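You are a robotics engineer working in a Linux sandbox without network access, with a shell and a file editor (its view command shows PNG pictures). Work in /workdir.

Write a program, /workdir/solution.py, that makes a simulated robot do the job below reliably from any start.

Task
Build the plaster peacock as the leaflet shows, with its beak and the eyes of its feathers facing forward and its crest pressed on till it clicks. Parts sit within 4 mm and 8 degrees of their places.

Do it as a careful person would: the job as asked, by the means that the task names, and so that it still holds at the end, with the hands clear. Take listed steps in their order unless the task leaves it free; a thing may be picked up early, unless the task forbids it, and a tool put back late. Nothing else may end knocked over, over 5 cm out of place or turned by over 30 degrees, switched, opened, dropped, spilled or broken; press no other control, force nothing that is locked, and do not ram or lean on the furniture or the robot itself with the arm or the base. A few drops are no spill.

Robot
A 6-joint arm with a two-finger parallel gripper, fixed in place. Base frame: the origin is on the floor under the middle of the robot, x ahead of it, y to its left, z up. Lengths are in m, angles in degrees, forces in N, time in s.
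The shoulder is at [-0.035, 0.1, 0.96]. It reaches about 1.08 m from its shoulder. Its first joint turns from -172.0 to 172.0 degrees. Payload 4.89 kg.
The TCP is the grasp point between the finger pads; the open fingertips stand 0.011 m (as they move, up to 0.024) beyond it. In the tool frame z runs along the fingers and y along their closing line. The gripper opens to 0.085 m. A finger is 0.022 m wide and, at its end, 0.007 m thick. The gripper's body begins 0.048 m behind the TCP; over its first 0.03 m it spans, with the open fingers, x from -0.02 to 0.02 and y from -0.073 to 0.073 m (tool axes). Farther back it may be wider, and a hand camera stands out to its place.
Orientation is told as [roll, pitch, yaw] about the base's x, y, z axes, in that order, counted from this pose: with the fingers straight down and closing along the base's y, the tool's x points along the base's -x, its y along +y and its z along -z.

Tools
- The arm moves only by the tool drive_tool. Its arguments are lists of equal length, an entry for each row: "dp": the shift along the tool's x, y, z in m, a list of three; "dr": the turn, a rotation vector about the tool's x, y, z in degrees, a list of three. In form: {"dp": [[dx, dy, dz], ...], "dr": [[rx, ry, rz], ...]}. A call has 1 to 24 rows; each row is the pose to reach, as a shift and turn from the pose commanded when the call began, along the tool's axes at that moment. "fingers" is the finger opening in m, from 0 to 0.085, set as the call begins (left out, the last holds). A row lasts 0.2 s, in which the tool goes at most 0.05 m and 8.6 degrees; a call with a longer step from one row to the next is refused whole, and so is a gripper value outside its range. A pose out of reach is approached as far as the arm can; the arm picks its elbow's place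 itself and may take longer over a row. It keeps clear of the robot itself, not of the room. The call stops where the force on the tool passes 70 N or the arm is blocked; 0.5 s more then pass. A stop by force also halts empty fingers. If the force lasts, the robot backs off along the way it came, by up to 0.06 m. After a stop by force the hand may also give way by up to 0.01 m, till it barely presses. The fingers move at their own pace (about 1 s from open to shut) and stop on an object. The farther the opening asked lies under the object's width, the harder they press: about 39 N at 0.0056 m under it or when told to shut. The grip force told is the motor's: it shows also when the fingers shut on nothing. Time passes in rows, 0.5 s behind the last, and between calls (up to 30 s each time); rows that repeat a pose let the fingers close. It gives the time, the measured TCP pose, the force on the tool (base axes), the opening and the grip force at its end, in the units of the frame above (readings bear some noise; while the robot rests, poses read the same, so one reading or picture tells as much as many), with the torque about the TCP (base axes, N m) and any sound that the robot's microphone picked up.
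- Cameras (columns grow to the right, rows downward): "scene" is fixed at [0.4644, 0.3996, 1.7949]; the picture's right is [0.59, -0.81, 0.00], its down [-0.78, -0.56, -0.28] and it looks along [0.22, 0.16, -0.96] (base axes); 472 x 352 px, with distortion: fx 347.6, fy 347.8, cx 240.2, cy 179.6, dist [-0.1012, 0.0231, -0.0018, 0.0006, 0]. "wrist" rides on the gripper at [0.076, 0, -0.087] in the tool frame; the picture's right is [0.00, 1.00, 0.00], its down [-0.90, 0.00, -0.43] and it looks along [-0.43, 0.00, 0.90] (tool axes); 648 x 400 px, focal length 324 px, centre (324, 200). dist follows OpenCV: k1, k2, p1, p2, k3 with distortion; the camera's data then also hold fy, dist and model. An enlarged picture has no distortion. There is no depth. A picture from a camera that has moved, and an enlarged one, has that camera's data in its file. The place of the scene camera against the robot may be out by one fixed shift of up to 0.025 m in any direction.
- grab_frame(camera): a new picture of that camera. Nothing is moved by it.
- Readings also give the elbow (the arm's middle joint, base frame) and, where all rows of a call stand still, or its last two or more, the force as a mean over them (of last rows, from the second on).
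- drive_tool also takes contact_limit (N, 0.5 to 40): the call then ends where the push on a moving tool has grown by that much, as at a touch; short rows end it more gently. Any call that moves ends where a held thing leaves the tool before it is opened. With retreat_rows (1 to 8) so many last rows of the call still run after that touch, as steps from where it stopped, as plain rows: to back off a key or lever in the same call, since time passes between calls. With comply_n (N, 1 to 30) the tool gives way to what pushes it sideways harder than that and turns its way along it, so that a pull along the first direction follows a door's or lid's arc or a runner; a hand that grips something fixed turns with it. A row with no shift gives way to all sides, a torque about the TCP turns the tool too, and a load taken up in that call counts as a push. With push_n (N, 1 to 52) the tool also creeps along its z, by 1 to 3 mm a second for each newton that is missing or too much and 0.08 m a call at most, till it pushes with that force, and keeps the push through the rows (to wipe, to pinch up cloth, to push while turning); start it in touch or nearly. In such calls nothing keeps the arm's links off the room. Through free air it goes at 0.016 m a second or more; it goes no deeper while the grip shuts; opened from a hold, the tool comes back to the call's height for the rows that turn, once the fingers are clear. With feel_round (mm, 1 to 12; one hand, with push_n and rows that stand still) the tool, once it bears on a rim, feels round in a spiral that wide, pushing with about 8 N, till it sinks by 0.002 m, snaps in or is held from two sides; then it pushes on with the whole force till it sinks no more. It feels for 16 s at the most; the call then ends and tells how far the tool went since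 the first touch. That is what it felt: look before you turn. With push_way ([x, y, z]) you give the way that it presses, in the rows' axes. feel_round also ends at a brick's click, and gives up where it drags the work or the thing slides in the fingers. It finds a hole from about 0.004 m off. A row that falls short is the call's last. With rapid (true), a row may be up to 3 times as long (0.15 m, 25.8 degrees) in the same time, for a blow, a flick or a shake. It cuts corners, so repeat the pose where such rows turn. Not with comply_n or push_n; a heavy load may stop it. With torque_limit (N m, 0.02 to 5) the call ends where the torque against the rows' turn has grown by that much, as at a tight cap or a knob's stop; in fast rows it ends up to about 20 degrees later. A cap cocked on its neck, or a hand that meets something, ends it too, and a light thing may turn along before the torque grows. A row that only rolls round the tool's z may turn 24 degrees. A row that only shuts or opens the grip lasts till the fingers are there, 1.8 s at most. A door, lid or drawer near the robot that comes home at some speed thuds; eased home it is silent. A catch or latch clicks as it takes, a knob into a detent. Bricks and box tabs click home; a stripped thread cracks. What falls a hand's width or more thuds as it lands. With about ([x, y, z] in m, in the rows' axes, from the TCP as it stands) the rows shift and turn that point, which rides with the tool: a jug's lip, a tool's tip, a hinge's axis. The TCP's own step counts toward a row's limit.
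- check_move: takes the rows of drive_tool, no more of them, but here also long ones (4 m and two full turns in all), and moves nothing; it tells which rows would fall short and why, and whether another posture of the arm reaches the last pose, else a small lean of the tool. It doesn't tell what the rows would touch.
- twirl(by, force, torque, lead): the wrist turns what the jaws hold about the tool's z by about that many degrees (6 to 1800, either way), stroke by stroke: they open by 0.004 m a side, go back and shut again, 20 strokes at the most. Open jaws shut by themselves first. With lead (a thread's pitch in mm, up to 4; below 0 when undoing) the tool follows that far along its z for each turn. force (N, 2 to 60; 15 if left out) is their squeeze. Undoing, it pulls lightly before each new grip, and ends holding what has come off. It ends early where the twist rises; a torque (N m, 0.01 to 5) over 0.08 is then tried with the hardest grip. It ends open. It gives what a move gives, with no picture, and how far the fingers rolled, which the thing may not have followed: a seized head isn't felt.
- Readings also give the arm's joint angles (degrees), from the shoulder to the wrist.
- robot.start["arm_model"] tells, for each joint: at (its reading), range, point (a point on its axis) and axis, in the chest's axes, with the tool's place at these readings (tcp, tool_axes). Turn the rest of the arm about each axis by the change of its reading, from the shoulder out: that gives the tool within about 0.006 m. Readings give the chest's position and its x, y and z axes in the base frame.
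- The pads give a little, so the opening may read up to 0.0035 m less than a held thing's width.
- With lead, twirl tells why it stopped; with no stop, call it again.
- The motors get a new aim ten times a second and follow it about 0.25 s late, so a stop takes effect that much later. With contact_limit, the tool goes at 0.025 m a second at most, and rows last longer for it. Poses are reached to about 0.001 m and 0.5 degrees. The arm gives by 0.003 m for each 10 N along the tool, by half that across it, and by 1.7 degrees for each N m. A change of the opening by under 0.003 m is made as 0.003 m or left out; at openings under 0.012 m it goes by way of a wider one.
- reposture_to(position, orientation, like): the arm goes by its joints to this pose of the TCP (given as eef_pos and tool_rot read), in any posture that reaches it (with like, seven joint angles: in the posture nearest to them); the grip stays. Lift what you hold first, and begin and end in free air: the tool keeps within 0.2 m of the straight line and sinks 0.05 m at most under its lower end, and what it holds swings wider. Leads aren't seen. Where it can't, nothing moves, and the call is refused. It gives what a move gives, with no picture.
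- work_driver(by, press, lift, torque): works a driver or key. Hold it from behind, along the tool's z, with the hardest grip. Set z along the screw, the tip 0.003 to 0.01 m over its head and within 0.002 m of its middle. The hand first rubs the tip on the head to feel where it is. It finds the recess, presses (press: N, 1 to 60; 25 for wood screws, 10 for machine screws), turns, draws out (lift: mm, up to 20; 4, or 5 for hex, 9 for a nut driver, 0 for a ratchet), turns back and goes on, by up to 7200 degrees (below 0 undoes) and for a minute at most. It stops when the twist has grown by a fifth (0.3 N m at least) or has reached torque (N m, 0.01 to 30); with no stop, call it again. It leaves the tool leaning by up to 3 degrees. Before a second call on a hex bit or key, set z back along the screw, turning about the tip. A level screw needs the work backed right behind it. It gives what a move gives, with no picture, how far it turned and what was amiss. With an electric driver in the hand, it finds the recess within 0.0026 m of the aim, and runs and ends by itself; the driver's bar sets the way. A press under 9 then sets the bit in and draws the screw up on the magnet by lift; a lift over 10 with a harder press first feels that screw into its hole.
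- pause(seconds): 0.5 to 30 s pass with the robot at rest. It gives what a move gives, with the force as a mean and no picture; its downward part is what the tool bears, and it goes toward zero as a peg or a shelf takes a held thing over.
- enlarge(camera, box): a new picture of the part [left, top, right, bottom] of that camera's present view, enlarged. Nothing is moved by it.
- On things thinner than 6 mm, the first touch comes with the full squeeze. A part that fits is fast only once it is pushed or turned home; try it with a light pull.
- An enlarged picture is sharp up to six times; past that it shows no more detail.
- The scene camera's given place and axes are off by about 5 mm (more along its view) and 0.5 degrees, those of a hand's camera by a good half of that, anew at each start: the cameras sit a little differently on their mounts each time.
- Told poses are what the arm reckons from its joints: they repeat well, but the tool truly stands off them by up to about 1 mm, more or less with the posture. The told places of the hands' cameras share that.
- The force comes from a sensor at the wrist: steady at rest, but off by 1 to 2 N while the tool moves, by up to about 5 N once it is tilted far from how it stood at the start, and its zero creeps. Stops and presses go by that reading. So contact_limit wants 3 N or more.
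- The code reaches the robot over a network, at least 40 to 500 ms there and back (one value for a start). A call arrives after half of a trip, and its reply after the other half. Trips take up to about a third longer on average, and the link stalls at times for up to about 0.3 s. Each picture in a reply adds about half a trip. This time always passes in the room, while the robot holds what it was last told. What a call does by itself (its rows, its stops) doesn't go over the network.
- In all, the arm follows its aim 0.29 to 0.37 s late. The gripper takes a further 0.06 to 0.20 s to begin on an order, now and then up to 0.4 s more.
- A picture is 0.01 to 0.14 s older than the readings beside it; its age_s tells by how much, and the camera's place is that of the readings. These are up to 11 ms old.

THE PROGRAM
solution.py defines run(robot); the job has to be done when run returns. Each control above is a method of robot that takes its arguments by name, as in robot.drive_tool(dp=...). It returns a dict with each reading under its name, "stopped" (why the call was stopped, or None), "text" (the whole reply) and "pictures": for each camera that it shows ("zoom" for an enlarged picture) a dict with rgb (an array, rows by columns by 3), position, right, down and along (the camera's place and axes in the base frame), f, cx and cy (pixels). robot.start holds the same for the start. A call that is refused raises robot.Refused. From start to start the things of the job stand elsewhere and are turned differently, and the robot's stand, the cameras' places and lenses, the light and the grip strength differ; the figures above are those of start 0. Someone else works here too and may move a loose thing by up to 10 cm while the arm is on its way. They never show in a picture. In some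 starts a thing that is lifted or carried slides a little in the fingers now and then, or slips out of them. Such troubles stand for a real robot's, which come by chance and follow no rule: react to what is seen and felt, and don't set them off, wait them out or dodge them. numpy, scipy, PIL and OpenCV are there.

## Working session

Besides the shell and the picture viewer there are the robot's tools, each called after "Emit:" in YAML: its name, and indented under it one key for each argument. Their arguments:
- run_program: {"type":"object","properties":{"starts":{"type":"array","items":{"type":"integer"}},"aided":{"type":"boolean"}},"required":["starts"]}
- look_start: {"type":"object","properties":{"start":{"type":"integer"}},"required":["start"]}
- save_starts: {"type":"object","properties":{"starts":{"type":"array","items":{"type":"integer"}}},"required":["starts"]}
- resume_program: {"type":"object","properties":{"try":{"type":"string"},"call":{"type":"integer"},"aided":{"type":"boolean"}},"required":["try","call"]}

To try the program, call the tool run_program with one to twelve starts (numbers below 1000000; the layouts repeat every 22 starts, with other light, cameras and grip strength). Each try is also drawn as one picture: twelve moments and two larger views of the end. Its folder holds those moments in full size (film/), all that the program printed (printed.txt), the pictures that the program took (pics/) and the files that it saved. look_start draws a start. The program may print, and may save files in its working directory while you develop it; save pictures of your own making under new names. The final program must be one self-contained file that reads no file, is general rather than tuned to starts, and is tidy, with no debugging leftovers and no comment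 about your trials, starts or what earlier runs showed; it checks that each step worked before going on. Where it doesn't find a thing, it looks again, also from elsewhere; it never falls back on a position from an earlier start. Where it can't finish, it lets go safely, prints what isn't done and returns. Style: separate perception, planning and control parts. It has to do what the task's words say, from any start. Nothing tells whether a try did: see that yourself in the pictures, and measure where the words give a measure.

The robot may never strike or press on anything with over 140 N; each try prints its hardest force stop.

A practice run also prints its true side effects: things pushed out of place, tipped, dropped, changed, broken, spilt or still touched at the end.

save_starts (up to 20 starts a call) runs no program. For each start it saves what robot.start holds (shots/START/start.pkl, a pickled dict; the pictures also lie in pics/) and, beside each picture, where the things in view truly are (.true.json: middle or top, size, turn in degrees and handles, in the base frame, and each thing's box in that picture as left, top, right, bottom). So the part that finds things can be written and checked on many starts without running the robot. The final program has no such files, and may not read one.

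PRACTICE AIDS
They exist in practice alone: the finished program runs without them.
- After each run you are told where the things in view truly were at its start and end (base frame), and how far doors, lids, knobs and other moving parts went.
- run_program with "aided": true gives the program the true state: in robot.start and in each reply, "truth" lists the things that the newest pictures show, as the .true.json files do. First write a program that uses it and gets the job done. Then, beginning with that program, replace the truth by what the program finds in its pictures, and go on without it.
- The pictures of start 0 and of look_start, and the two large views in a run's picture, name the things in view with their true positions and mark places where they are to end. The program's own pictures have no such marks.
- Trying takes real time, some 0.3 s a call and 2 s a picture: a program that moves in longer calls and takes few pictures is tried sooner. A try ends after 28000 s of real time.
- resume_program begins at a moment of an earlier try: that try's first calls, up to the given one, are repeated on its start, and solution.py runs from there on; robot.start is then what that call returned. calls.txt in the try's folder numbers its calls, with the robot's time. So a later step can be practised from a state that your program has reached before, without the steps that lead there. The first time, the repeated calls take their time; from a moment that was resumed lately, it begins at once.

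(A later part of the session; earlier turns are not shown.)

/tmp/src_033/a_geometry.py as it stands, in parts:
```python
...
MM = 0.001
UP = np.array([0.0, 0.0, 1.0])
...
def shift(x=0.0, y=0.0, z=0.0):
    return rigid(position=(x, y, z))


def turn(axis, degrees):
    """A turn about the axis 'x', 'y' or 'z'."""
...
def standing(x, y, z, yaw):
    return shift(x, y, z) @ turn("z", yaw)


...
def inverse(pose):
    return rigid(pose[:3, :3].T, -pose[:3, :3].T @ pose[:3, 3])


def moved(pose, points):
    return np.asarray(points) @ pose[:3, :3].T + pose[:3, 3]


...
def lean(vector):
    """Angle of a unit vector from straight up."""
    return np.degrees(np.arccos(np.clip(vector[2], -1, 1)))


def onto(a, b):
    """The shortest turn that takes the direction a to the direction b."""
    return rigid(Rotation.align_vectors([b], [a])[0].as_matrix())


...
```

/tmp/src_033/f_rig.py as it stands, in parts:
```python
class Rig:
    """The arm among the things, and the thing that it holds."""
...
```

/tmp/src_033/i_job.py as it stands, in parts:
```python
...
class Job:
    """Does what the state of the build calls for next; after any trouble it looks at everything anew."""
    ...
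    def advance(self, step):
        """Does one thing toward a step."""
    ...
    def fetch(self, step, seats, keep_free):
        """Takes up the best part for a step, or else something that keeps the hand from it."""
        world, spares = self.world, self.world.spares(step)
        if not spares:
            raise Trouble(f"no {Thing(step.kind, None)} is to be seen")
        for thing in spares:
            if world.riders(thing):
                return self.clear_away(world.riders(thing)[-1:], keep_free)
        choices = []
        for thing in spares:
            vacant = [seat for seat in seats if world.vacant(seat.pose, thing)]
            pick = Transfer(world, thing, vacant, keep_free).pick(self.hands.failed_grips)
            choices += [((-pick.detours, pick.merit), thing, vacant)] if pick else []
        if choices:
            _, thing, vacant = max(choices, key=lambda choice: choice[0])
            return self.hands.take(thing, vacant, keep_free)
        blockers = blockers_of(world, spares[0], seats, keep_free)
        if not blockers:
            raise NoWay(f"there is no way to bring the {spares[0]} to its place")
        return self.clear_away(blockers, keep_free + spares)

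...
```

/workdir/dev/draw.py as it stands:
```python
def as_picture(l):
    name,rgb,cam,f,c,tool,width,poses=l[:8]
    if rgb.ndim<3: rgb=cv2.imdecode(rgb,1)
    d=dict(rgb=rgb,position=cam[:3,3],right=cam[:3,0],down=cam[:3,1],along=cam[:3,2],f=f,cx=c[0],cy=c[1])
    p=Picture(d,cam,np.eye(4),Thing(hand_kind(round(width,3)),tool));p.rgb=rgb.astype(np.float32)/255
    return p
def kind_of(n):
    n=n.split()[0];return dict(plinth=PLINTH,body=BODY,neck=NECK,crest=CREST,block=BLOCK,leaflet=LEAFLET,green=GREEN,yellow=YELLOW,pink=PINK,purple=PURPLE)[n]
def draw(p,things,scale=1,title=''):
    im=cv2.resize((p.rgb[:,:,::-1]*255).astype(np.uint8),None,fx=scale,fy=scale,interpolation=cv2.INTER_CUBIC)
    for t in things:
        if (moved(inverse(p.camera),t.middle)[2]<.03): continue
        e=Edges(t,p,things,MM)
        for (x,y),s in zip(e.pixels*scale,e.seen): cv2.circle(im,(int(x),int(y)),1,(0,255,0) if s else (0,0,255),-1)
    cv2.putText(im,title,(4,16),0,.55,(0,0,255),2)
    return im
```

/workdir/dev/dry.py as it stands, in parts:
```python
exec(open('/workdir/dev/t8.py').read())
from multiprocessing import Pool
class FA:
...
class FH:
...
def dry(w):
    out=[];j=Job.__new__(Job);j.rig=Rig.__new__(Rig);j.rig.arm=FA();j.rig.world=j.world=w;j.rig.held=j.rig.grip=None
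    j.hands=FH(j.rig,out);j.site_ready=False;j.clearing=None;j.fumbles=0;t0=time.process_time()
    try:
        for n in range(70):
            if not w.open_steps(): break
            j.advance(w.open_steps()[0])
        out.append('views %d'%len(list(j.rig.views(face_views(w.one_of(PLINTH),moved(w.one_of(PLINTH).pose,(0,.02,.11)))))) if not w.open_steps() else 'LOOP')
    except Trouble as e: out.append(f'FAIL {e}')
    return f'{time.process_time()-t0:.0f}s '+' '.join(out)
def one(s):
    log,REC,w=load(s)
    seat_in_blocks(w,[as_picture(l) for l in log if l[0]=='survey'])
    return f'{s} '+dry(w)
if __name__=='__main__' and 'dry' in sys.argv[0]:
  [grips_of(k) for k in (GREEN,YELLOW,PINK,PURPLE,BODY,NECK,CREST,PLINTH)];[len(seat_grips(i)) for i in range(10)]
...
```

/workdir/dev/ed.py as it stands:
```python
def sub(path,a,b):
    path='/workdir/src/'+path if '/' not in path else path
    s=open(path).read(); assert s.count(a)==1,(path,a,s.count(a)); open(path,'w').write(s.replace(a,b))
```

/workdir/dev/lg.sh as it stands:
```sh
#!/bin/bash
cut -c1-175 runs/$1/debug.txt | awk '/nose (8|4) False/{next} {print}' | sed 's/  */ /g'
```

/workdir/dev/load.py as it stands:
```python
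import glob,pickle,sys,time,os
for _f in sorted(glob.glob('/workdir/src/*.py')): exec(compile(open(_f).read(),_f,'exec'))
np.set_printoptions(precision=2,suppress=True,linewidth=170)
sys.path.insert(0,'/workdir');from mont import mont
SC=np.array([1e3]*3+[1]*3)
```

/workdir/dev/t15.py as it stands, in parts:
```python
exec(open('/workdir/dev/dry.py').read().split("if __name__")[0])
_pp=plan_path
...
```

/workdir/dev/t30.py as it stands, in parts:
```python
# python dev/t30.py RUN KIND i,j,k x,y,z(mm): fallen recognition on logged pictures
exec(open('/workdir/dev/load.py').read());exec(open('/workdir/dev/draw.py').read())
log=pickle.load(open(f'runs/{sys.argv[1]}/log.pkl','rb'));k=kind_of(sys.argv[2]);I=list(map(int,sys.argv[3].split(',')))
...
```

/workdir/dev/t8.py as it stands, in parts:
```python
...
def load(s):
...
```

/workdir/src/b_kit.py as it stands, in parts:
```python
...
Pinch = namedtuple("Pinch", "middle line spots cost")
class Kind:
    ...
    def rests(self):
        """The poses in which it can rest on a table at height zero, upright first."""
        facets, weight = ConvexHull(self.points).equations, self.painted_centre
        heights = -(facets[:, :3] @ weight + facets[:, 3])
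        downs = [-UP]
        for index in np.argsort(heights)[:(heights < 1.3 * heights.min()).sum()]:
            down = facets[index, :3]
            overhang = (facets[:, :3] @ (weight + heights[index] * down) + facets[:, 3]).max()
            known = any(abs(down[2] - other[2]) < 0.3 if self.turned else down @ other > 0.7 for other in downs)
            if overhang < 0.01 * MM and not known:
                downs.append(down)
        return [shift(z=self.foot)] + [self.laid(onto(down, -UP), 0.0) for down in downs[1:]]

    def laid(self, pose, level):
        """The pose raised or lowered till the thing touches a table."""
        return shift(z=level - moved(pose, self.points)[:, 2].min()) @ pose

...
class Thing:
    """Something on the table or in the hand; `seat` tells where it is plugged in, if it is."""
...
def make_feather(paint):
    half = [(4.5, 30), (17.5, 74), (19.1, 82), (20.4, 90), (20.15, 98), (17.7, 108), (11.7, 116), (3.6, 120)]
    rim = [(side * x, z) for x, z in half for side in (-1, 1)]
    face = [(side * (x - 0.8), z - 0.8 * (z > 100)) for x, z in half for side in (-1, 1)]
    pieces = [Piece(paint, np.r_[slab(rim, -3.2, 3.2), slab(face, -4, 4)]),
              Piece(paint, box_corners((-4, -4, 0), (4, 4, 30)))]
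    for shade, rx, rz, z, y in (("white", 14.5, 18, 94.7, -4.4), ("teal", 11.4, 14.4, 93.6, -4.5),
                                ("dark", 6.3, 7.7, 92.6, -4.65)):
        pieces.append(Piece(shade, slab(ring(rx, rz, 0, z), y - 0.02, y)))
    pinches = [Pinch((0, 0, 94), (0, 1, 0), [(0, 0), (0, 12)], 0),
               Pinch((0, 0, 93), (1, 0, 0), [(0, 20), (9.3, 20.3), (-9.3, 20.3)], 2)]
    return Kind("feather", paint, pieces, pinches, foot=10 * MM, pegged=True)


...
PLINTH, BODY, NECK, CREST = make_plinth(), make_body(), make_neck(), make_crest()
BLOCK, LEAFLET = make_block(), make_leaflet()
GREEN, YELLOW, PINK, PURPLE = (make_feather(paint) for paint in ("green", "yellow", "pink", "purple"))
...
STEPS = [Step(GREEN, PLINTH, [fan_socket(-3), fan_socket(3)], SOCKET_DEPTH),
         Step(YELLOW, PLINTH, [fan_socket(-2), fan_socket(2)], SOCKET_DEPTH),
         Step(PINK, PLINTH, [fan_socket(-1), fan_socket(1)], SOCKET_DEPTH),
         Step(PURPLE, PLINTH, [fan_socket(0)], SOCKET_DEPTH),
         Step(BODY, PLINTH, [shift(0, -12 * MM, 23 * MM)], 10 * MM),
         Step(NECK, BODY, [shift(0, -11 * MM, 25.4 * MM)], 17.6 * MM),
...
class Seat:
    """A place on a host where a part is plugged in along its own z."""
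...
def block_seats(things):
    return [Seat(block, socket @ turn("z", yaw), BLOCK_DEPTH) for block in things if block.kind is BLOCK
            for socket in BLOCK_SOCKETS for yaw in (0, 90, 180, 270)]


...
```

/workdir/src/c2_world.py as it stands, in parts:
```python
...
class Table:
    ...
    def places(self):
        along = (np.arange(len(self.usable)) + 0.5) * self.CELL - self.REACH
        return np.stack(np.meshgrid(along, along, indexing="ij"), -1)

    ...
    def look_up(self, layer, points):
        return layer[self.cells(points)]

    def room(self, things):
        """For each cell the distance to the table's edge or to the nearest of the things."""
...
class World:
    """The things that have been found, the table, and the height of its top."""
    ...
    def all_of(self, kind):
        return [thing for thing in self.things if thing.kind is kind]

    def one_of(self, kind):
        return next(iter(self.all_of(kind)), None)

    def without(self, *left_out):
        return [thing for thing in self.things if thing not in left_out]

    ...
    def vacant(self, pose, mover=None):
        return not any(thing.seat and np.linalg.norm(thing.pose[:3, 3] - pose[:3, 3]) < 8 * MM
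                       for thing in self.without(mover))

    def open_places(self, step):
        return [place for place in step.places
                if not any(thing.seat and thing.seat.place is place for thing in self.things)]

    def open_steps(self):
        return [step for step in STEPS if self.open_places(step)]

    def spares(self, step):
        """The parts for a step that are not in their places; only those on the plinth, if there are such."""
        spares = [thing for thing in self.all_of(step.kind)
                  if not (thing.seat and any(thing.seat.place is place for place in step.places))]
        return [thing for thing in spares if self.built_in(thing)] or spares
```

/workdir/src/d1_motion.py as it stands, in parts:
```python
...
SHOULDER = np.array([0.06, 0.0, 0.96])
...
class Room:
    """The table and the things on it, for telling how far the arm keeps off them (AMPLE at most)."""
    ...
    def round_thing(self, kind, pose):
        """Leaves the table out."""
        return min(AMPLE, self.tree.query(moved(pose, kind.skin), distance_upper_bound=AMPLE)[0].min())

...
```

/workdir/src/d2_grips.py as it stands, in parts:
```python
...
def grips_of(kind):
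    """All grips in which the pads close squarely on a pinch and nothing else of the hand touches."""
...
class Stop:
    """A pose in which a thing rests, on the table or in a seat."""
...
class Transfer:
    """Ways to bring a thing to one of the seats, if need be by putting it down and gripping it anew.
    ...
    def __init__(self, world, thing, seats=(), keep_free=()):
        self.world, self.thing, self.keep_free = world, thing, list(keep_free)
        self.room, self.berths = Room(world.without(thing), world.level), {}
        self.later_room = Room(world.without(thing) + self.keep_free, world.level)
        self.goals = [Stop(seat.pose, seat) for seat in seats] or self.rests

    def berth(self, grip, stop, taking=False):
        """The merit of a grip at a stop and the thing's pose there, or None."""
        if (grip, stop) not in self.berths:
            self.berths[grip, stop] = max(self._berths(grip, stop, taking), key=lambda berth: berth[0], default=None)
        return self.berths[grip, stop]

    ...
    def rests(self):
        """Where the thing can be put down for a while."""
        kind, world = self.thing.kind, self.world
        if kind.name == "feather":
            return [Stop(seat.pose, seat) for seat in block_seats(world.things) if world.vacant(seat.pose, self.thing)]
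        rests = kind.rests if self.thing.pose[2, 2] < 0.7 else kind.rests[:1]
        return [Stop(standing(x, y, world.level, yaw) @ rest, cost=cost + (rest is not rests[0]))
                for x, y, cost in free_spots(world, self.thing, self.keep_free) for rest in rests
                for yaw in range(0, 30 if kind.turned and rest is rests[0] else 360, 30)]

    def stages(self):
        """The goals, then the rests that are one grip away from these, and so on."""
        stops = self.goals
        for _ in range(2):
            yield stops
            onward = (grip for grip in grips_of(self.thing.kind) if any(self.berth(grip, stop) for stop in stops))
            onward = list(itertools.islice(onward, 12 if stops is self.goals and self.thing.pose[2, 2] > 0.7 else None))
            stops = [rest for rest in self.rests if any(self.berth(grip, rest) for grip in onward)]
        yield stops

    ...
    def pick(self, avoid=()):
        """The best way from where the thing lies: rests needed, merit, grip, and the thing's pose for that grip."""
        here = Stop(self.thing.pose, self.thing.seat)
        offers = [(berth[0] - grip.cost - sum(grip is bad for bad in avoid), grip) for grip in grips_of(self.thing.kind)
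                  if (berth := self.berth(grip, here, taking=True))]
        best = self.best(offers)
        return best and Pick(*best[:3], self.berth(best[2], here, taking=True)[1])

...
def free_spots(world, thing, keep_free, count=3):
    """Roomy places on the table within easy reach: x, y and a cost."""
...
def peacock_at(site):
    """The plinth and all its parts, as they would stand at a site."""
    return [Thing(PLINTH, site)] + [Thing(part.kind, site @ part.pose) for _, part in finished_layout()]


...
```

```bash
cd /workdir; for s in 233 235 236 237 239 240 241 245; do echo == $s; dev/lg.sh 034_start$s | grep -E "DROP|FALLEN|recognise .* up (-|0\.[0-8])|TAKE|TROUBLE|close_on.*cost [2-9]" | grep -v "slipped" | awk '/no way to bring/{n++; if(n>1) next} n>=2{next} {print}' | sed -n '/DROP/,$p' | cut -c1-190 | head -22; done
```

```text
== 233
 156 c64 TROUBLE (test) DROP green feather [447.7 635.2 929. ] up 0.84
 193 c84 #41 recognise green feather 0.61 at [410.2 756.9 744. ] yaw 92 up 0.01
 222 c96 #[45, 46, 47] FALLEN green feather 0.89 from [415.5 735.4 775.1] at [408.6 738.2 768.2] yaw -150 up [-1. -0.1 -0.2] TRUE [ 0.3 2.1 -1.1] tilt 102/102.7
 222 c96 TAKE green feather 2 [304.2 812.6 810.1]
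 325 c128 TROUBLE there is no way to bring the green feather to its place
 388 c153 #72 recognise green feather 0.60 at [410.2 757. 744. ] yaw 92 up 0.01
 420 c165 #[76, 77, 78] FALLEN green feather 0.90 from [416. 735.9 775.1] at [408.7 737.9 769.1] yaw -147 up [-1. -0.1 -0.2] TRUE [ 1.1 2.5 -1. ] tilt 102/102.0
== 235
 166 c66 TROUBLE (test) DROP green feather [449.3 430.5 873.3] up 0.50
 192 c80 #37 recognise green feather 0.61 at [461. 426.9 743.8] yaw 4 up 0.01
 240 c102 #[51, 52, 53] FALLEN green feather 0.86 from [438.7 412. 774.8] at [448.5 430.7 762.8] yaw -86 up [ 1. 0. -0.1] TRUE [ 1.2 0.5 -0.4] tilt 95/94.6
 241 c102 TAKE green feather 2 [274.7 697.8 810.1]
 336 c133 TAKE green feather 1 [448.5 430.7 762.8]
 380 c148 TROUBLE (test) DROP green feather [559.9 345.3 918. ] up 0.40
 429 c169 #74 recognise green feather 0.90 at [501.8 349.7 744.1] yaw 81 up 0.00
 442 c175 #79 recognise neck 0.80 at [579.1 248.9 748.5] yaw -2 up -0.02
 454 c179 TROUBLE there is no way to bring the green feather to its place
 499 c196 #92 recognise green feather 0.91 at [501.3 349.5 744.1] yaw 81 up 0.00
 511 c202 #97 recognise neck 0.79 at [578.6 249. 748.5] yaw -2 up -0.02
== 236
 187 c67 TROUBLE (test) DROP green feather [480.2 430.7 848. ] up 0.49
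 212 c81 #37 recognise green feather 0.63 at [496.8 431.5 745. ] yaw 7 up 0.01
 256 c103 #[51, 52, 53] FALLEN green feather 0.86 from [473.8 412.7 776.1] at [483.4 433.9 764. ] yaw -81 up [ 1. 0. -0.1] TRUE [0.1 1.5 0.7] tilt 96/95.7
 257 c103 TAKE green feather 2 [321.5 819.5 811.1]
 357 c132 TAKE crest 0 [510.4 413.1 750.4]
 400 c144 TROUBLE (test) DROP crest [810.2 190.1 788.4] up 1.00
 451 c164 #73 recognise green feather 0.62 at [494.8 430. 745. ] yaw -0 up 0.01
 472 c175 #83 recognise crest 0.91 at [800.3 197.7 748.9] yaw -147 up 0.13
 503 c185 #[86, 87, 88] FALLEN green feather 0.88 from [473.9 413.3 776.1] at [483.2 434. 764. ] yaw -81 up [ 1. 0. -0.1] TRUE [0. 1.3 0.8] tilt 96/95.5
 506 c185 TAKE crest 0 [800.3 197.7 748.9]
 576 c204 TAKE crest 0 [802.5 195.7 748.9]
 635 c223 TAKE green feather 1 [483.2 434. 764. ]
 737 c253 TAKE green feather 1 [654.2 431.6 811.2]
 789 c267 TROUBLE (test) DROP green feather [655.4 430.7 856.3] up 1.00
 868 c299 TAKE green feather 1 [653.8 428.6 811.1]
 908 c310 TROUBLE (test) DROP green feather [540. 642.1 869.4] up 0.60
 959 c329 #141 recognise green feather 0.92 at [611.4 623.5 745.3] yaw -13 up -0.00
 993 c342 TROUBLE there is no way to bring the green feather to its place
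1038 c358 #161 recognise green feather 0.93 at [611.5 623.3 745.3] yaw -13 up -0.00
== 237
 337 c118 TROUBLE (test) DROP green feather [660.9 508.1 849. ] up 0.78
 386 c137 #51 recognise green feather 0.96 at [705.5 516.7 743.3] yaw 53 up -0.00
 401 c144 #57 recognise green feather 0.96 at [704.8 516.4 743.3] yaw 53 up 0.01
 409 c147 #59 recognise green feather 0.96 at [703.9 517.9 743.4] yaw 53 up 0.01
 433 c154 #[60, 61, 62] FALLEN green feather 0.93 from [681.8 506.4 774.4] at [706.7 519. 741.6] yaw 53 up [0. 1. 0.] TRUE [ 1. 2.4 -0.4] tilt 90/89.4
 436 c154 TROUBLE there is no way to bring the green feather to its place
 478 c170 #72 recognise green feather 0.95 at [705.1 516.1 743.2] yaw 53 up -0.00
== 239
 263 c98 TROUBLE (test) DROP green feather [486. 657.2 886. ] up 1.00
 300 c116 #47 recognise green feather 0.95 at [505. 726.9 744.8] yaw -143 up 0.01
 323 c125 TROUBLE there is no way to bring the green feather to its place
 359 c140 #63 recognise green feather 0.95 at [505.3 727.7 744.8] yaw -143 up 0.01
== 240
 513 c182 TROUBLE (test) DROP yellow feather [395.2 747. 947.5] up 0.92
 603 c219 #[76, 77, 78] FALLEN yellow feather 0.94 from [297. 822.7 776.3] at [292.5 838.4 774.6] yaw 19 up [-0. 1. -0.] TRUE [ 0.3 -0.6 0.6] tilt 90/90.5
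 606 c219 TROUBLE there is no way to bring the yellow feather to its place
 696 c252 #[95, 96, 97] FALLEN yellow feather 0.93 from [297.3 821.9 776.3] at [292.3 838.6 775.3] yaw 19 up [-0. 1. -0.] TRUE [ 0.4 -1.2 0.8] tilt 90/90.2
 696 c252 TAKE yellow feather 1 [292.3 838.6 775.3]
 718 c261 close_on yellow feather cost 3.17 tool [ 0. 22.2 95.1 -46.7 -46.7 -80.9] w 40.8/40.8 sq 18
 789 c281 TAKE yellow feather 1 [674.6 547.7 811.4]
 873 c308 TAKE pink feather 2 [716.8 503.2 811.2]
 969 c335 TAKE pink feather 1 [237.7 878.9 811.2]
1008 c348 TROUBLE (test) DROP pink feather [271.8 860.6 881.5] up 1.00
1053 c365 #132 recognise pink feather 0.60 at [259.7 812.3 745.4] yaw -8 up 0.01
1099 c383 #[141, 142, 143] FALLEN pink feather 0.94 from [249.9 778.5 776.3] at [257. 803.6 765.5] yaw -11 up [ 0.1 0.9 -0.3] TRUE [ 0.1 -0.2 0.7] tilt 110/109.7
== 241
 183 c68 TROUBLE (test) DROP green feather [328.3 816.2 965.6] up 0.98
 212 c82 #35 recognise green feather 0.95 at [274.5 773.7 744.6] yaw -144 up 0.00
 233 c91 TAKE green feather 2 [256.8 866.4 810.4]
 372 c127 TAKE green feather 1 [274.5 773.7 744.6]
 397 c136 close_on green feather cost 3.17 tool [ 0. -22.2 95.1 46.7 -46.7 80.9] w 40.7/40.8 sq 20
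 467 c155 TAKE green feather 1 [623.7 555.5 809.6]
 493 c164 close_on green feather cost 2.00 tool [ 0. 0. 113. -0. -0. 90.] w 40.7/40.7 sq 19
 543 c180 TAKE green feather 1 [616.1 562.3 810.4]
 659 c211 TAKE yellow feather 2 [716.4 496.7 810.1]
 811 c246 TAKE yellow feather 1 [361.2 799.6 810.1]
 883 c261 TROUBLE (test) DROP yellow feather [466.4 690.9 866.6] up 0.88
 935 c278 #92 recognise yellow feather 0.95 at [445.9 757.2 744.3] yaw 164 up 0.00
 958 c286 TROUBLE there is no way to bring the yellow feather to its place
1003 c300 #106 recognise yellow feather 0.95 at [446.8 757.7 744.3] yaw 164 up 0.00
== 245
 622 c193 TROUBLE (test) DROP pink feather [332.9 818.1 924.8] up 0.99
 724 c227 #[81, 82, 83] FALLEN pink feather 0.57 from [287.8 857.3 774.9] at [282.3 843.8 778.3] yaw -29 up [ 0.9 -0. 0.3] TRUE [6.6 1.8 1.5] tilt 79/70.4
 754 c234 #[84, 85, 86] FALLEN pink feather 0.38 from [281.1 857.1 774.9] at [276.6 855.5 770.7] yaw -133 up [ 0.8 0.6 -0.1] TRUE [ 12.9 4.8 -13.4] tilt 79/95.3
 844 c260 TROUBLE no pink feather is to be seen
 947 c290 #[116, 117, 118] FALLEN pink feather 0.51 from [288.2 857.5 774.9] at [282.5 843.5 777.6] yaw -30 up [ 0.9 -0. 0.3] TRUE [7.1 2. 2. ] tilt 79/70.7
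 976 c297 #[119, 120, 121] FALLEN pink feather 0.57 from [282. 858.1 774.9] at [281.7 845.4 775.6] yaw -30 up [ 0.9 -0. 0.4] TRUE [9.4 0.7 2. ] tilt 79/64.8
1063 c323 TROUBLE no pink feather is to be seen
1160 c353 #[151, 152, 153] FALLEN pink feather 0.74 from [285.3 856.6 774.9] at [284.2 844.4 784.1] yaw -19 up [ 1. -0. 0.2] TRUE [0.8 0.4 0.6] tilt 79/81.3
1162 c353 TROUBLE there is no way to bring the pink feather to its place
1275 c384 #[169, 170, 171] FALLEN pink feather 0.78 from [287.8 856.8 774.9] at [284.1 844.4 784.6] yaw -28 up [ 1. -0. 0.2] TRUE [0.3 0.5 0.5] tilt 79/79.5
```

```bash
cd /workdir; cat > dev/st.py <<'E'
exec(open('/workdir/dev/load.py').read());exec(open('/workdir/dev/draw.py').read())
PLACES=[p for st in STEPS for p in st.places]
def state(run,call=None):
    S=pickle.load(open(f'/workdir/runs/{run}/states.pkl','rb'));things,level,us,ol,*_=S[call or max(S)];w=World();w.level=level
    w.things=[Thing(kind_of(n),p) for n,p,_ in things]
    for t,(_,_,q) in zip(w.things,things):
        if q: t.seat=Seat(w.things[q[0]],PLACES[q[1]] if isinstance(q[1],int) else q[1],q[2])
    sh=w.table.usable.shape;w.table.usable,w.table.outline=(np.unpackbits(a)[:sh[0]*sh[1]].reshape(sh)>0 for a in (us,ol))
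    return w
COL=dict(green=(0,160,0),yellow=(0,200,230),pink=(160,80,255),purple=(160,0,110),blue=(255,60,0),teal=(150,150,0),white=(230,230,230),gold=(0,140,200),wood=(120,170,210),side=(90,130,170),dark=(0,0,0),stud=(0,140,200))
def top(w,title='',extra=()):
    px=lambda p:np.c_[(1.1-p[:,1])*450,(1.05-p[:,0])*450].astype(np.int32)
    im=np.full((450,540,3),60,np.uint8);P=w.table.places()[w.table.usable]
    for x,y in px(P): cv2.circle(im,(int(x),int(y)),1,(70,100,140),-1)
    ps=[(moved(t.pose,p.points),p.paint) for t in [*w.things,*extra] for p in t.kind.pieces]
    for pts,paint in sorted(ps,key=lambda a:a[0][:,2].max()): cv2.fillConvexPoly(im,cv2.convexHull(px(pts)),COL[paint])
    c=px(SHOULDER[None])[0];[cv2.circle(im,tuple(map(int,c)),int(r*450),(255,255,255),1) for r in(.02,.9)]
    cv2.putText(im,title,(4,16),0,.55,(0,0,255),2);return im
E
cat > /tmp/z.py <<'E'
exec(open('/workdir/dev/st.py').read())
ims=[]
for s in (233,235,236,237,239,240,241,245):
    S=pickle.load(open(f'/workdir/runs/034_start{s}/states.pkl','rb'))
    for c in sorted(S,reverse=True):
        w=state(f'034_start{s}',c);F=[t for t in w.things if t.kind.name=='feather' and not t.seat]
        if F: break
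    t=F[0];ims.append(top(w,f'{s} c{c}'))
    step=w.open_steps()[0];seats=[Seat(w.one_of(step.host),p,step.depth) for p in w.open_places(step)]
    T=Transfer(w,t,seats,peacock_at(w.one_of(PLINTH).pose));here=Stop(t.pose)
    G=[g for g in grips_of(t.kind) if T.berth(g,here,True)]
    print(s,c,'grips here',[(round(g.cost,1),*np.round(g.tool[:3,2],1)) for g in G],'stages',[len(x) for x in T.stages()])
print([(round(g.cost,1),*np.round(g.tool[:3,2],1),g.shows_peg) for g in grips_of(GREEN) if g.width>.02])
cv2.imwrite('m0.png',np.vstack([np.hstack(ims[:4]),np.hstack(ims[4:])]))
E
export OMP_NUM_THREADS=1; python /tmp/z.py | sed 's/np.float64//g' | cut -c1-700
```

```text
233 660 grips here [(2.5, (1.0), (0.0), (-0.0)), (2.5, (1.0), (0.0), (-0.0)), (2.5, (1.0), (0.0), (0.2)), (2.5, (0.9), (0.0), (0.3))] stages [1, 3, 12]
235 549 grips here [(4.4, (0.0), (1.0), (-0.0)), (4.4, (0.0), (1.0), (0.2)), (4.4, (0.0), (1.0), (0.2)), (4.4, (0.0), (1.0), (-0.0)), (4.5, (0.0), (1.0), (-0.0)), (4.5, (0.0), (0.8), (0.6)), (4.5, (0.0), (0.9), (0.5)), (4.5, (0.0), (0.9), (0.3)), (4.5, (0.0), (1.0), (0.2)), (4.6, (0.0), (1.0), (0.2)), (4.6, (0.0), (0.9), (0.3)), (4.6, (0.0), (0.9), (0.5)), (4.6, (0.0), (0.8), (0.6)), (4.6, (0.0), (0.6), (0.8)), (4.6, (0.0), (1.0), (-0.0))] stages [1, 5, 12]
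236 679 grips here [(4.0, (0.0), (1.0), (-0.2)), (4.1, (0.0), (1.0), (-0.2)), (4.4, (0.0), (1.0), (-0.0)), (4.4, (0.0), (1.0), (0.2)), (4.4, (0.0), (1.0), (0.2)), (4.4, (0.0), (1.0), (-0.0)), (4.5, (0.0), (1.0), (-0.0)), (4.5, (0.0), (0.9), (0.5)), (4.5, (0.0), (0.9), (0.3)), (4.5, (0.0), (1.0), (0.2)), (4.5, (0.0), (1.0), (-0.0)), (4.6, (0.0), (1.0), (-0.0)), (4.6, (0.0), (1.0), (0.2)), (4.6, (0.0), (0.9), (0.3)), (4.6, (0.0), (0.9), (0.5)), (4.6, (0.0), (1.0), (-0.0))] stages [1, 4, 12]
237 518 grips here [] stages [1, 4, 12]
239 489 grips here [(3.6, (0.0), (-0.9), (-0.3)), (3.7, (0.0), (-0.9), (-0.3)), (3.9, (0.0), (-1.0), (-0.2)), (3.9, (0.0), (-1.0), (-0.2)), (4.0, (0.0), (-1.0), (-0.2)), (4.0, (0.0), (-1.0), (-0.2)), (4.1, (0.0), (-1.0), (-0.2)), (4.1, (0.0), (-1.0), (-0.2)), (4.4, (0.0), (-1.0), (0.2)), (4.4, (0.0), (-1.0), (-0.0)), (4.4, (0.0), (-1.0), (-0.0)), (4.4, (0.0), (-1.0), (0.2)), (4.5, (0.0), (-0.8), (0.6)), (4.5, (0.0), (-0.9), (0.5)), (4.5, (0.0), (-0.9), (0.3)), (4.5, (0.0), (-1.0), (0.2)), (4.5, (0.0), (-1.0), (-0.0)), (4.5, (0.0), (-1.0), (-0.0)), (4.6, (0.0), (-1.0), (-0.0)), (4.6, (0.0), (-1.0), (-0.0)), (4.6, (0.0), (-1.0), (0.2)), (4.6, (0.0), (-0.9), (0.3)), (4.6, (0.0), (-0.9), (0.5)),
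240 793 grips here [(3.1, (0.0), (-0.9), (-0.5)), (3.3, (0.0), (-0.9), (-0.5)), (3.5, (0.0), (-0.9), (-0.3)), (3.5, (0.0), (-0.9), (-0.3)), (3.6, (0.0), (-0.9), (-0.3)), (3.7, (0.0), (-0.9), (-0.3)), (3.9, (0.0), (-1.0), (-0.2)), (3.9, (0.0), (-1.0), (-0.2)), (4.0, (0.0), (-1.0), (-0.2)), (4.1, (0.0), (-1.0), (-0.2)), (4.4, (0.0), (-0.9), (0.3)), (4.4, (0.0), (-1.0), (0.2)), (4.4, (0.0), (-1.0), (-0.0)), (4.4, (0.0), (-1.0), (-0.0)), (4.4, (0.0), (-1.0), (0.2)), (4.4, (0.0), (-0.9), (0.3)), (4.4, (0.0), (-0.9), (0.5)), (4.5, (0.0), (-0.9), (0.5)), (4.5, (0.0), (-0.9), (0.3)), (4.5, (0.0), (-1.0), (0.2)), (4.5, (0.0), (-1.0), (-0.0)), (4.5, (0.0), (-1.0), (-0.0)), (4.5, (0.0), (-1.0), (0.2)),
241 596 grips here [(4.4, (0.0), (-1.0), (0.2)), (4.4, (0.0), (-1.0), (-0.0)), (4.4, (0.0), (-1.0), (-0.0)), (4.4, (0.0), (-1.0), (0.2)), (4.5, (0.0), (-0.9), (0.3)), (4.5, (0.0), (-1.0), (0.2)), (4.5, (0.0), (-1.0), (-0.0)), (4.5, (0.0), (-1.0), (-0.0)), (4.6, (0.0), (-1.0), (-0.0)), (4.6, (0.0), (-1.0), (-0.0)), (4.6, (0.0), (-1.0), (0.2)), (4.6, (0.0), (-0.9), (0.3))] stages [1, 16, 20]
245 744 grips here [(1.6, (-0.9), (0.0), (-0.3)), (1.6, (-0.9), (0.0), (-0.3)), (2.0, (-1.0), (0.0), (-0.2)), (2.0, (-1.0), (0.0), (-0.2)), (2.5, (-1.0), (0.0), (-0.0)), (2.5, (-1.0), (0.0), (0.2)), (2.5, (-0.9), (0.0), (0.3)), (2.5, (-0.9), (0.0), (0.5)), (2.5, (-0.9), (0.0), (0.5)), (2.5, (-0.9), (0.0), (0.3)), (2.5, (-1.0), (0.0), (0.2)), (2.5, (-1.0), (0.0), (-0.0))] stages [1, 25, 28]
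[(2.0, (0.0), (0.0), (-1.0), np.True_), (2.0, (0.0), (0.0), (-1.0), np.True_), (2.0, (0.0), (-0.2), (-1.0), np.True_), (2.0, (0.0), (0.2), (-1.0), np.True_), (2.0, (0.0), (0.2), (-1.0), np.True_), (2.0, (0.0), (-0.2), (-1.0), np.True_), (2.1, (0.0), (0.0), (-1.0), np.True_), (2.1, (0.0), (0.0), (-1.0), np.True_), (2.1, (0.0), (-0.3), (-0.9), np.True_), (2.1, (0.0), (0.3), (-0.9), np.True_), (2.1, (0.0), (0.3), (-0.9), np.True_), (2.1, (0.0), (-0.3), (-0.9), np.True_), (2.1, (0.0), (-0.2), (-1.0), np.True_), (2.1, (0.0), (0.2), (-1.0), np.True_), (2.1, (0.0), (0.2), (-1.0), np.True_), (2.1, (0.0), (-0.2), (-1.0), np.True_), (2.2, (0.0), (0.0), (-1.0), np.True_), (2.2, (0.0), (0.0), (-1.0), np
```

View /workdir/m0.png

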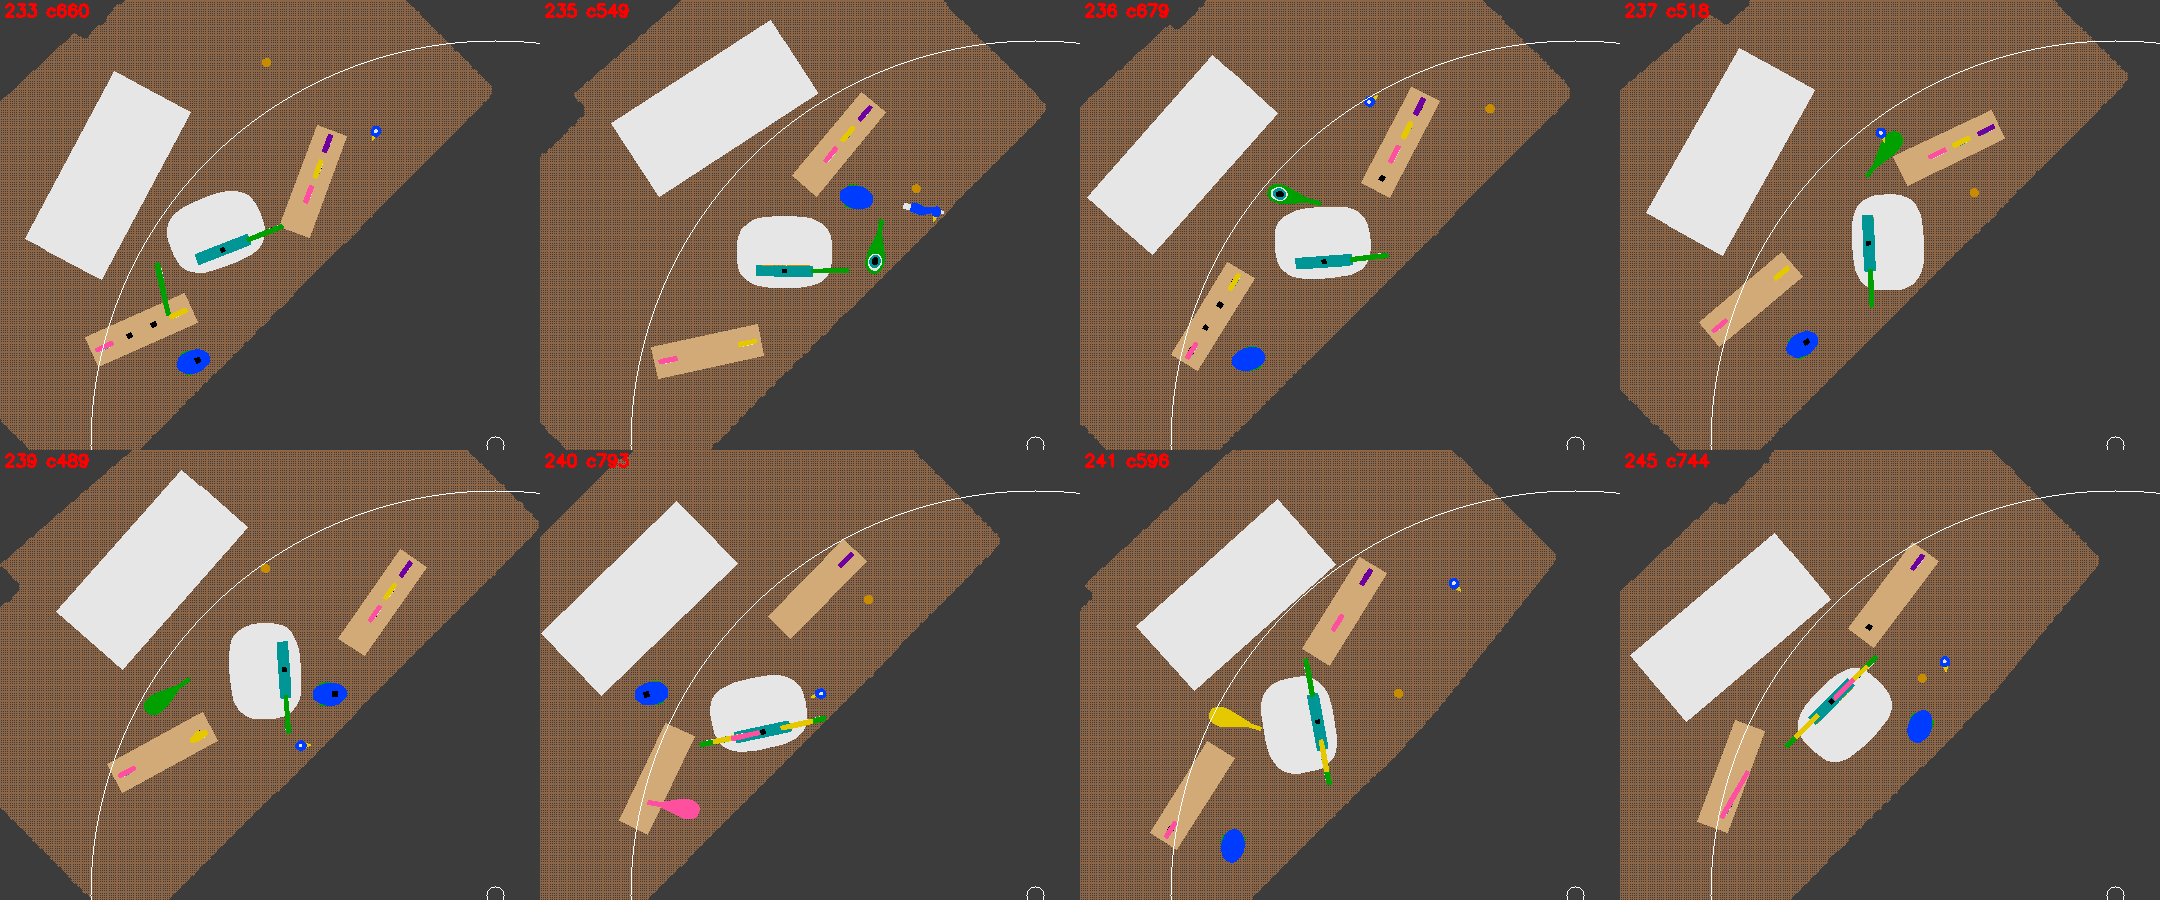

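```bash
cd /workdir; cat > /tmp/z.py <<'E'
exec(open('/workdir/dev/st.py').read())
for k in (GREEN,BODY,NECK,CREST):
    t0=time.time();n=len(grips_of(k));print(k.name,n,'%.1fs'%(time.time()-t0),[(-r[2,:3]).round(2) for r in k.rests])
    H=ConvexHull(k.points);w=k.painted_centre;F=H.equations;h=-(F[:,:3]@w+F[:,3]);seen=[]
    for i in np.argsort(h):
        d=F[i,:3];over=(F[:,:3]@(w+h[i]*d)+F[:,3]).max()
        if over<.01*MM and not any(d@o>.9 for o in seen): seen.append(d);print('   ',d,'%.1f'%(h[i]*1e3))
E
export OMP_NUM_THREADS=1; python /tmp/z.py
```

```text
feather 291 0.6s [array([-0., -0., -1.]), array([-0.,  1., -0.]), array([-0.  , -1.  , -0.01])]
    [-0.  1.  0.] 4.0
    [ 0.   -1.   -0.01] 4.6
    [ 0.98 -0.   -0.18] 16.6
    [-0.98 -0.   -0.18] 16.7
    [0. 0. 1.] 49.8
    [ 0. -0. -1.] 70.2
body 720 2.0s [array([-0., -0., -1.]), array([-0.,  0.,  1.]), array([-0.99, -0.11, -0.06]), array([ 0.99, -0.11, -0.06])]
    [-0.  0. -1.] 20.7
    [0. 0. 1.] 22.4
    [-0.99 -0.11 -0.06] 24.8
    [ 0.99 -0.11 -0.06] 24.8
    [-0.61 -0.02  0.79] 26.0
    [ 0.61 -0.02  0.79] 26.1
    [-0.64  0.77 -0.  ] 32.4
    [ 0.64  0.77 -0.  ] 32.5
neck 2030 2.1s [array([-0., -0., -1.]), array([ 0.98, -0.2 ,  0.03]), array([-0.98, -0.2 ,  0.03]), array([0.56, 0.83, 0.01]), array([-0.56,  0.83,  0.01])]
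    [ 0.98 -0.2   0.03] 9.6
    [-0.98 -0.2   0.03] 9.8
    [-0.86  0.51  0.03] 10.5
    [0.56 0.83 0.01] 11.0
    [-0.2   0.98 -0.  ] 11.4
    [ 0.   -0.97 -0.24] 14.7
    [-0. -0.  1.] 42.8
    [-0. -0. -1.] 45.7
crest 288 0.1s [array([-0., -0., -1.]), array([-0.38,  0.92, -0.13]), array([ 0., -0.,  1.])]
    [-0.38  0.92 -0.13] 7.9
    [ 0.13  0.98 -0.13] 7.9
    [-0.79  0.6  -0.13] 7.9
    [ 0.6   0.79 -0.13] 7.9
    [-0.98  0.13 -0.13] 8.0
    [ 0.92  0.38 -0.13] 8.0
    [-0.92 -0.38 -0.13] 8.0
    [ 0.98 -0.13 -0.13] 8.1
    [-0.6  -0.79 -0.13] 8.1
    [ 0.79 -0.6  -0.13] 8.1
    [-0.13 -0.98 -0.13] 8.1
    [ 0.38 -0.92 -0.13] 8.1
    [0. 0. 1.] 9.3
    [ 0. -0. -1.] 9.7
```

```bash
cd /workdir; python - <<'E'
exec(open('/workdir/dev/ed.py').read())
sub('b_kit.py','(heights < 1.3 * heights.min()).sum()]','(heights < max(1.3 * heights.min(), self.radius / 3.5)).sum()]')
sub('b_kit.py','''        return [shift(z=self.foot)] + [self.laid(onto(down, -UP), 0.0) for down in downs[1:]]''',
'''        return [shift(z=self.foot)] + [self.laid(onto(down, -UP) @ shift(*-self.centre), 0.0) for down in downs[1:]]''')
sub('b_kit.py','''               Pinch((0, 0, 93), (1, 0, 0), [(0, 20), (9.3, 20.3), (-9.3, 20.3)], 2)]
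''','''               Pinch((0, 0, 93), (1, 0, 0), [(0, 20), (9.3, 20.3), (-9.3, 20.3)], 2)]
    pinches += [Pinch((0, 0, 17), line, [(0, 22)], 4) for line in ((1, 0, 0), (0, 1, 0))]
''')
sub('d2_grips.py','''        """Where the thing can be put down for a while."""
        kind, world = self.thing.kind, self.world
        if kind.name == "feather":
            return [Stop(seat.pose, seat) for seat in block_seats(world.things) if world.vacant(seat.pose, self.thing)]
        rests = kind.rests if self.thing.pose[2, 2] < 0.7 else kind.rests[:1]
        return [Stop(standing(x, y, world.level, yaw) @ rest, cost=cost + (rest is not rests[0]))
                for x, y, cost in free_spots(world, self.thing, self.keep_free) for rest in rests
                for yaw in range(0, 30 if kind.turned and rest is rests[0] else 360, 30)]
''','''        """Where the thing can be put down for a while: upright, or else lying if it is not upright now."""
        kind, world = self.thing.kind, self.world
        upright, *lying = kind.rests
        poses = [(turn("z", yaw) @ rest, 1) for rest in lying for yaw in range(0, 360, 30) if self.fallen]
        if kind.name == "feather":
            stops = [Stop(seat.pose, seat) for seat in block_seats(world.things) if world.vacant(seat.pose, self.thing)]
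        else:
            stops, poses = [], poses + [(turn("z", yaw) @ upright, 0) for yaw in range(0, 30 if kind.turned else 360, 30)]
        spots = free_spots(world, self.thing, self.keep_free) if poses else []
        return stops + [Stop(shift(x, y, world.level) @ pose, cost=cost + more) for x, y, cost in spots
                        for pose, more in poses]
''')
sub('d2_grips.py','''        for _ in range(2):
            yield stops
            onward = (grip for grip in grips_of(self.thing.kind) if any(self.berth(grip, stop) for stop in stops))
            onward = list(itertools.islice(onward, 12 if stops is self.goals and self.thing.pose[2, 2] > 0.7 else None))
''','''        for _ in range(4 if self.fallen else 2):
            yield stops
            onward = (grip for grip in grips_of(self.thing.kind) if any(self.berth(grip, stop) for stop in stops))
            onward = list(itertools.islice(onward, 12 if stops is self.goals and not self.fallen else None))
''')
sub('d2_grips.py','''        self.world, self.thing, self.keep_free = world, thing, list(keep_free)
''','''        self.world, self.thing, self.keep_free = world, thing, list(keep_free)
        self.fallen = lean(thing.pose[:3, 2]) > 45
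''')
sub('i_job.py','''            choices += [((-pick.detours, pick.merit), thing, vacant)] if pick else []''',
'''            choices += [((not thing.seat, -pick.detours, pick.merit), thing, vacant)] if pick else []''')
E
cat > dev/t31.py <<'E'
# dry runs from the saved end states of drop tests
exec(open('/workdir/dev/st.py').read())
s=open('/workdir/dev/dry.py').read();exec(s[s.index('from multi'):s.index('def one(')])
def upto(w,ready=True):
    out=[];j=Job.__new__(Job);j.rig=Rig.__new__(Rig);j.rig.arm=FA();j.rig.world=j.world=w;j.rig.held=j.rig.grip=None
    j.hands=FH(j.rig,out);j.site_ready=ready;j.clearing=None;j.fumbles=0;t0=time.process_time();step=w.open_steps()[0]
    try:
        for n in range(30):
            if step not in w.open_steps(): break
            j.advance(w.open_steps()[0])
        else: out.append('LOOP')
    except Trouble as e: out.append(f'FAIL {e}')
    return f'{time.process_time()-t0:.0f}s '+' '.join(out)
def one(a):
    run,c=a.split(':');return a+' '+upto(state(run,int(c)))
if __name__=='__main__' and 't31' in sys.argv[0]:
    with Pool(2) as P:
        for r in P.imap(one,sys.argv[1:]): print(r,flush=True)
E
export OMP_NUM_THREADS=1; time python dev/t31.py 034_start233:660 034_start235:549 034_start236:679 034_start237:518 034_start239:489 034_start240:793 034_start241:596 034_start245:744
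```

```text
034_start233:660 3s gr2.5 REST gr1.2
034_start235:549 14s gr4.4 REST gr2.9 REST gr0.1 REST gr0.5
034_start236:679 14s gr4.0 REST gr2.9 REST gr0.1 REST gr0.5
034_start237:518 6s gr6.4 REST gr2.5 REST gr0.6
034_start239:489 7s gr4.0 REST gr2.7 REST gr0.6
034_start240:793 10s pi3.3 REST pi2.5 REST pi0.0
034_start241:596 9s ye4.4 REST ye2.5 REST ye0.2
034_start245:744 3s pi1.6 REST pi0.2
real	0m35.192s
user	1m5.159s
sys	0m0.524s
```

```bash
cd /workdir; cat > dev/t32.py <<'E'
# dry recovery from random fallen poses
exec(open('/workdir/dev/t31.py').read())
RUNS=[d[5:] for d in sorted(glob.glob('runs/03[23]_*'))]
def sample(seed,names):
    rng=np.random.default_rng(seed)
    while True:
        run=RUNS[rng.integers(len(RUNS))];S=pickle.load(open(f'runs/{run}/states.pkl','rb'));c=list(S)[rng.integers(len(S))]
        if not S[c][-1]: continue
        w=state(run,c);step=w.open_steps()[0]
        if step.kind.name not in names or not w.spares(step): continue
        t=w.spares(step)[0];pl=w.one_of(PLINTH);goal=moved(w.one_of(step.host).pose@w.open_places(step)[0],t.kind.centre);room=Room(w.without(t),w.level)
        for _ in range(50):
            at=t.middle+(goal-t.middle)*rng.random()+rng.normal(0,.045,3);rest=t.kind.rests[rng.integers(1,3 if t.kind.name=='feather' and rng.random()<.7 else len(t.kind.rests))]
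            l=moved(inverse(pl.pose),at);up=(abs(l[0])/.098)**3+(abs(l[1])/.07)**3<1
            if not up and any((abs(moved(inverse(b.pose),at)[:2])<(.12,.035)).all() for b in w.all_of(BLOCK)): continue
            pose=standing(at[0],at[1],w.level+.023*up,rng.random()*360)@rest
            if room.round_thing(t.kind,shift(z=3*MM*up)@pose)>2.5*MM and w.table.look_up(w.table.usable,at):
                t.pose,t.seat=pose,None;return w,f'{seed} {run[4:]}:{c} {"ON PLINTH" if up else ""}'
def one(seed):
    w,n=sample(seed,sys.argv[1].split(','));im=top(w,n);r=upto(w);return n+' '+r,im
if 't32' in sys.argv[0]:
  with Pool(2) as P:
    bad=[];n=0
    for r,im in P.imap(one,range(int(sys.argv[2]),int(sys.argv[3])) if len(sys.argv)==4 and ',' not in sys.argv[2] else map(int,sys.argv[2].split(','))):
        n+=1
        if 'FAIL' in r or 'LOOP' in r or r.count('REST')>3: print(r,flush=True)
        if 'FAIL' in r or 'LOOP' in r: bad.append(im)
  print(len(bad),'of',n)
  if bad: bad=(bad+[bad[0]*0]*12)[:12];cv2.imwrite('m0.png',np.vstack([np.hstack(bad[i:i+4]) for i in(0,4,8) if bad[i].any()]))
E
export OMP_NUM_THREADS=1; time python dev/t32.py feather 0 70
```

```text
8 start229:110  19s ye0.0 FAIL there is no way to bring the yellow feather to its place
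9 start232:105  24s FAIL there is no way to bring the green feather to its place
12 start226:93  19s ye0.0 FAIL there is no way to bring the yellow feather to its place
21 start223:211  10s FAIL there is no way to bring the purple feather to its place
27 start134:282  11s FAIL there is no way to bring the pink feather to its place
28 start231:113  9s ye3.6 FAIL no free path
29 start226:177  12s FAIL there is no way to bring the pink feather to its place
34 start139:107  6s gr6.4 FAIL no free path
40 start134:282  10s FAIL there is no way to bring the pink feather to its place
42 start226:150 ON PLINTH 2s pi1.2 FAIL no free path
52 start232:251  13s FAIL there is no way to bring the pink feather to its place
55 start146:102  22s pi0.1 REST gr4.4 REST gr2.7 REST gr0.1 REST gr0.6
57 start134:282  11s FAIL there is no way to bring the pink feather to its place
61 start224:146 ON PLINTH 18s ye0.0 FAIL there is no way to bring the yellow feather to its place
64 start231:207 ON PLINTH 17s FAIL there is no way to bring the pink feather to its place
65 start226:177  11s FAIL there is no way to bring the pink feather to its place
68 start224:177  17s FAIL there is no way to bring the yellow feather to its place
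69 start134:254  15s pi0.0 FAIL there is no way to bring the pink feather to its place
17 of 70
real	5m2.416s
user	9m37.061s
sys	0m2.573s
```

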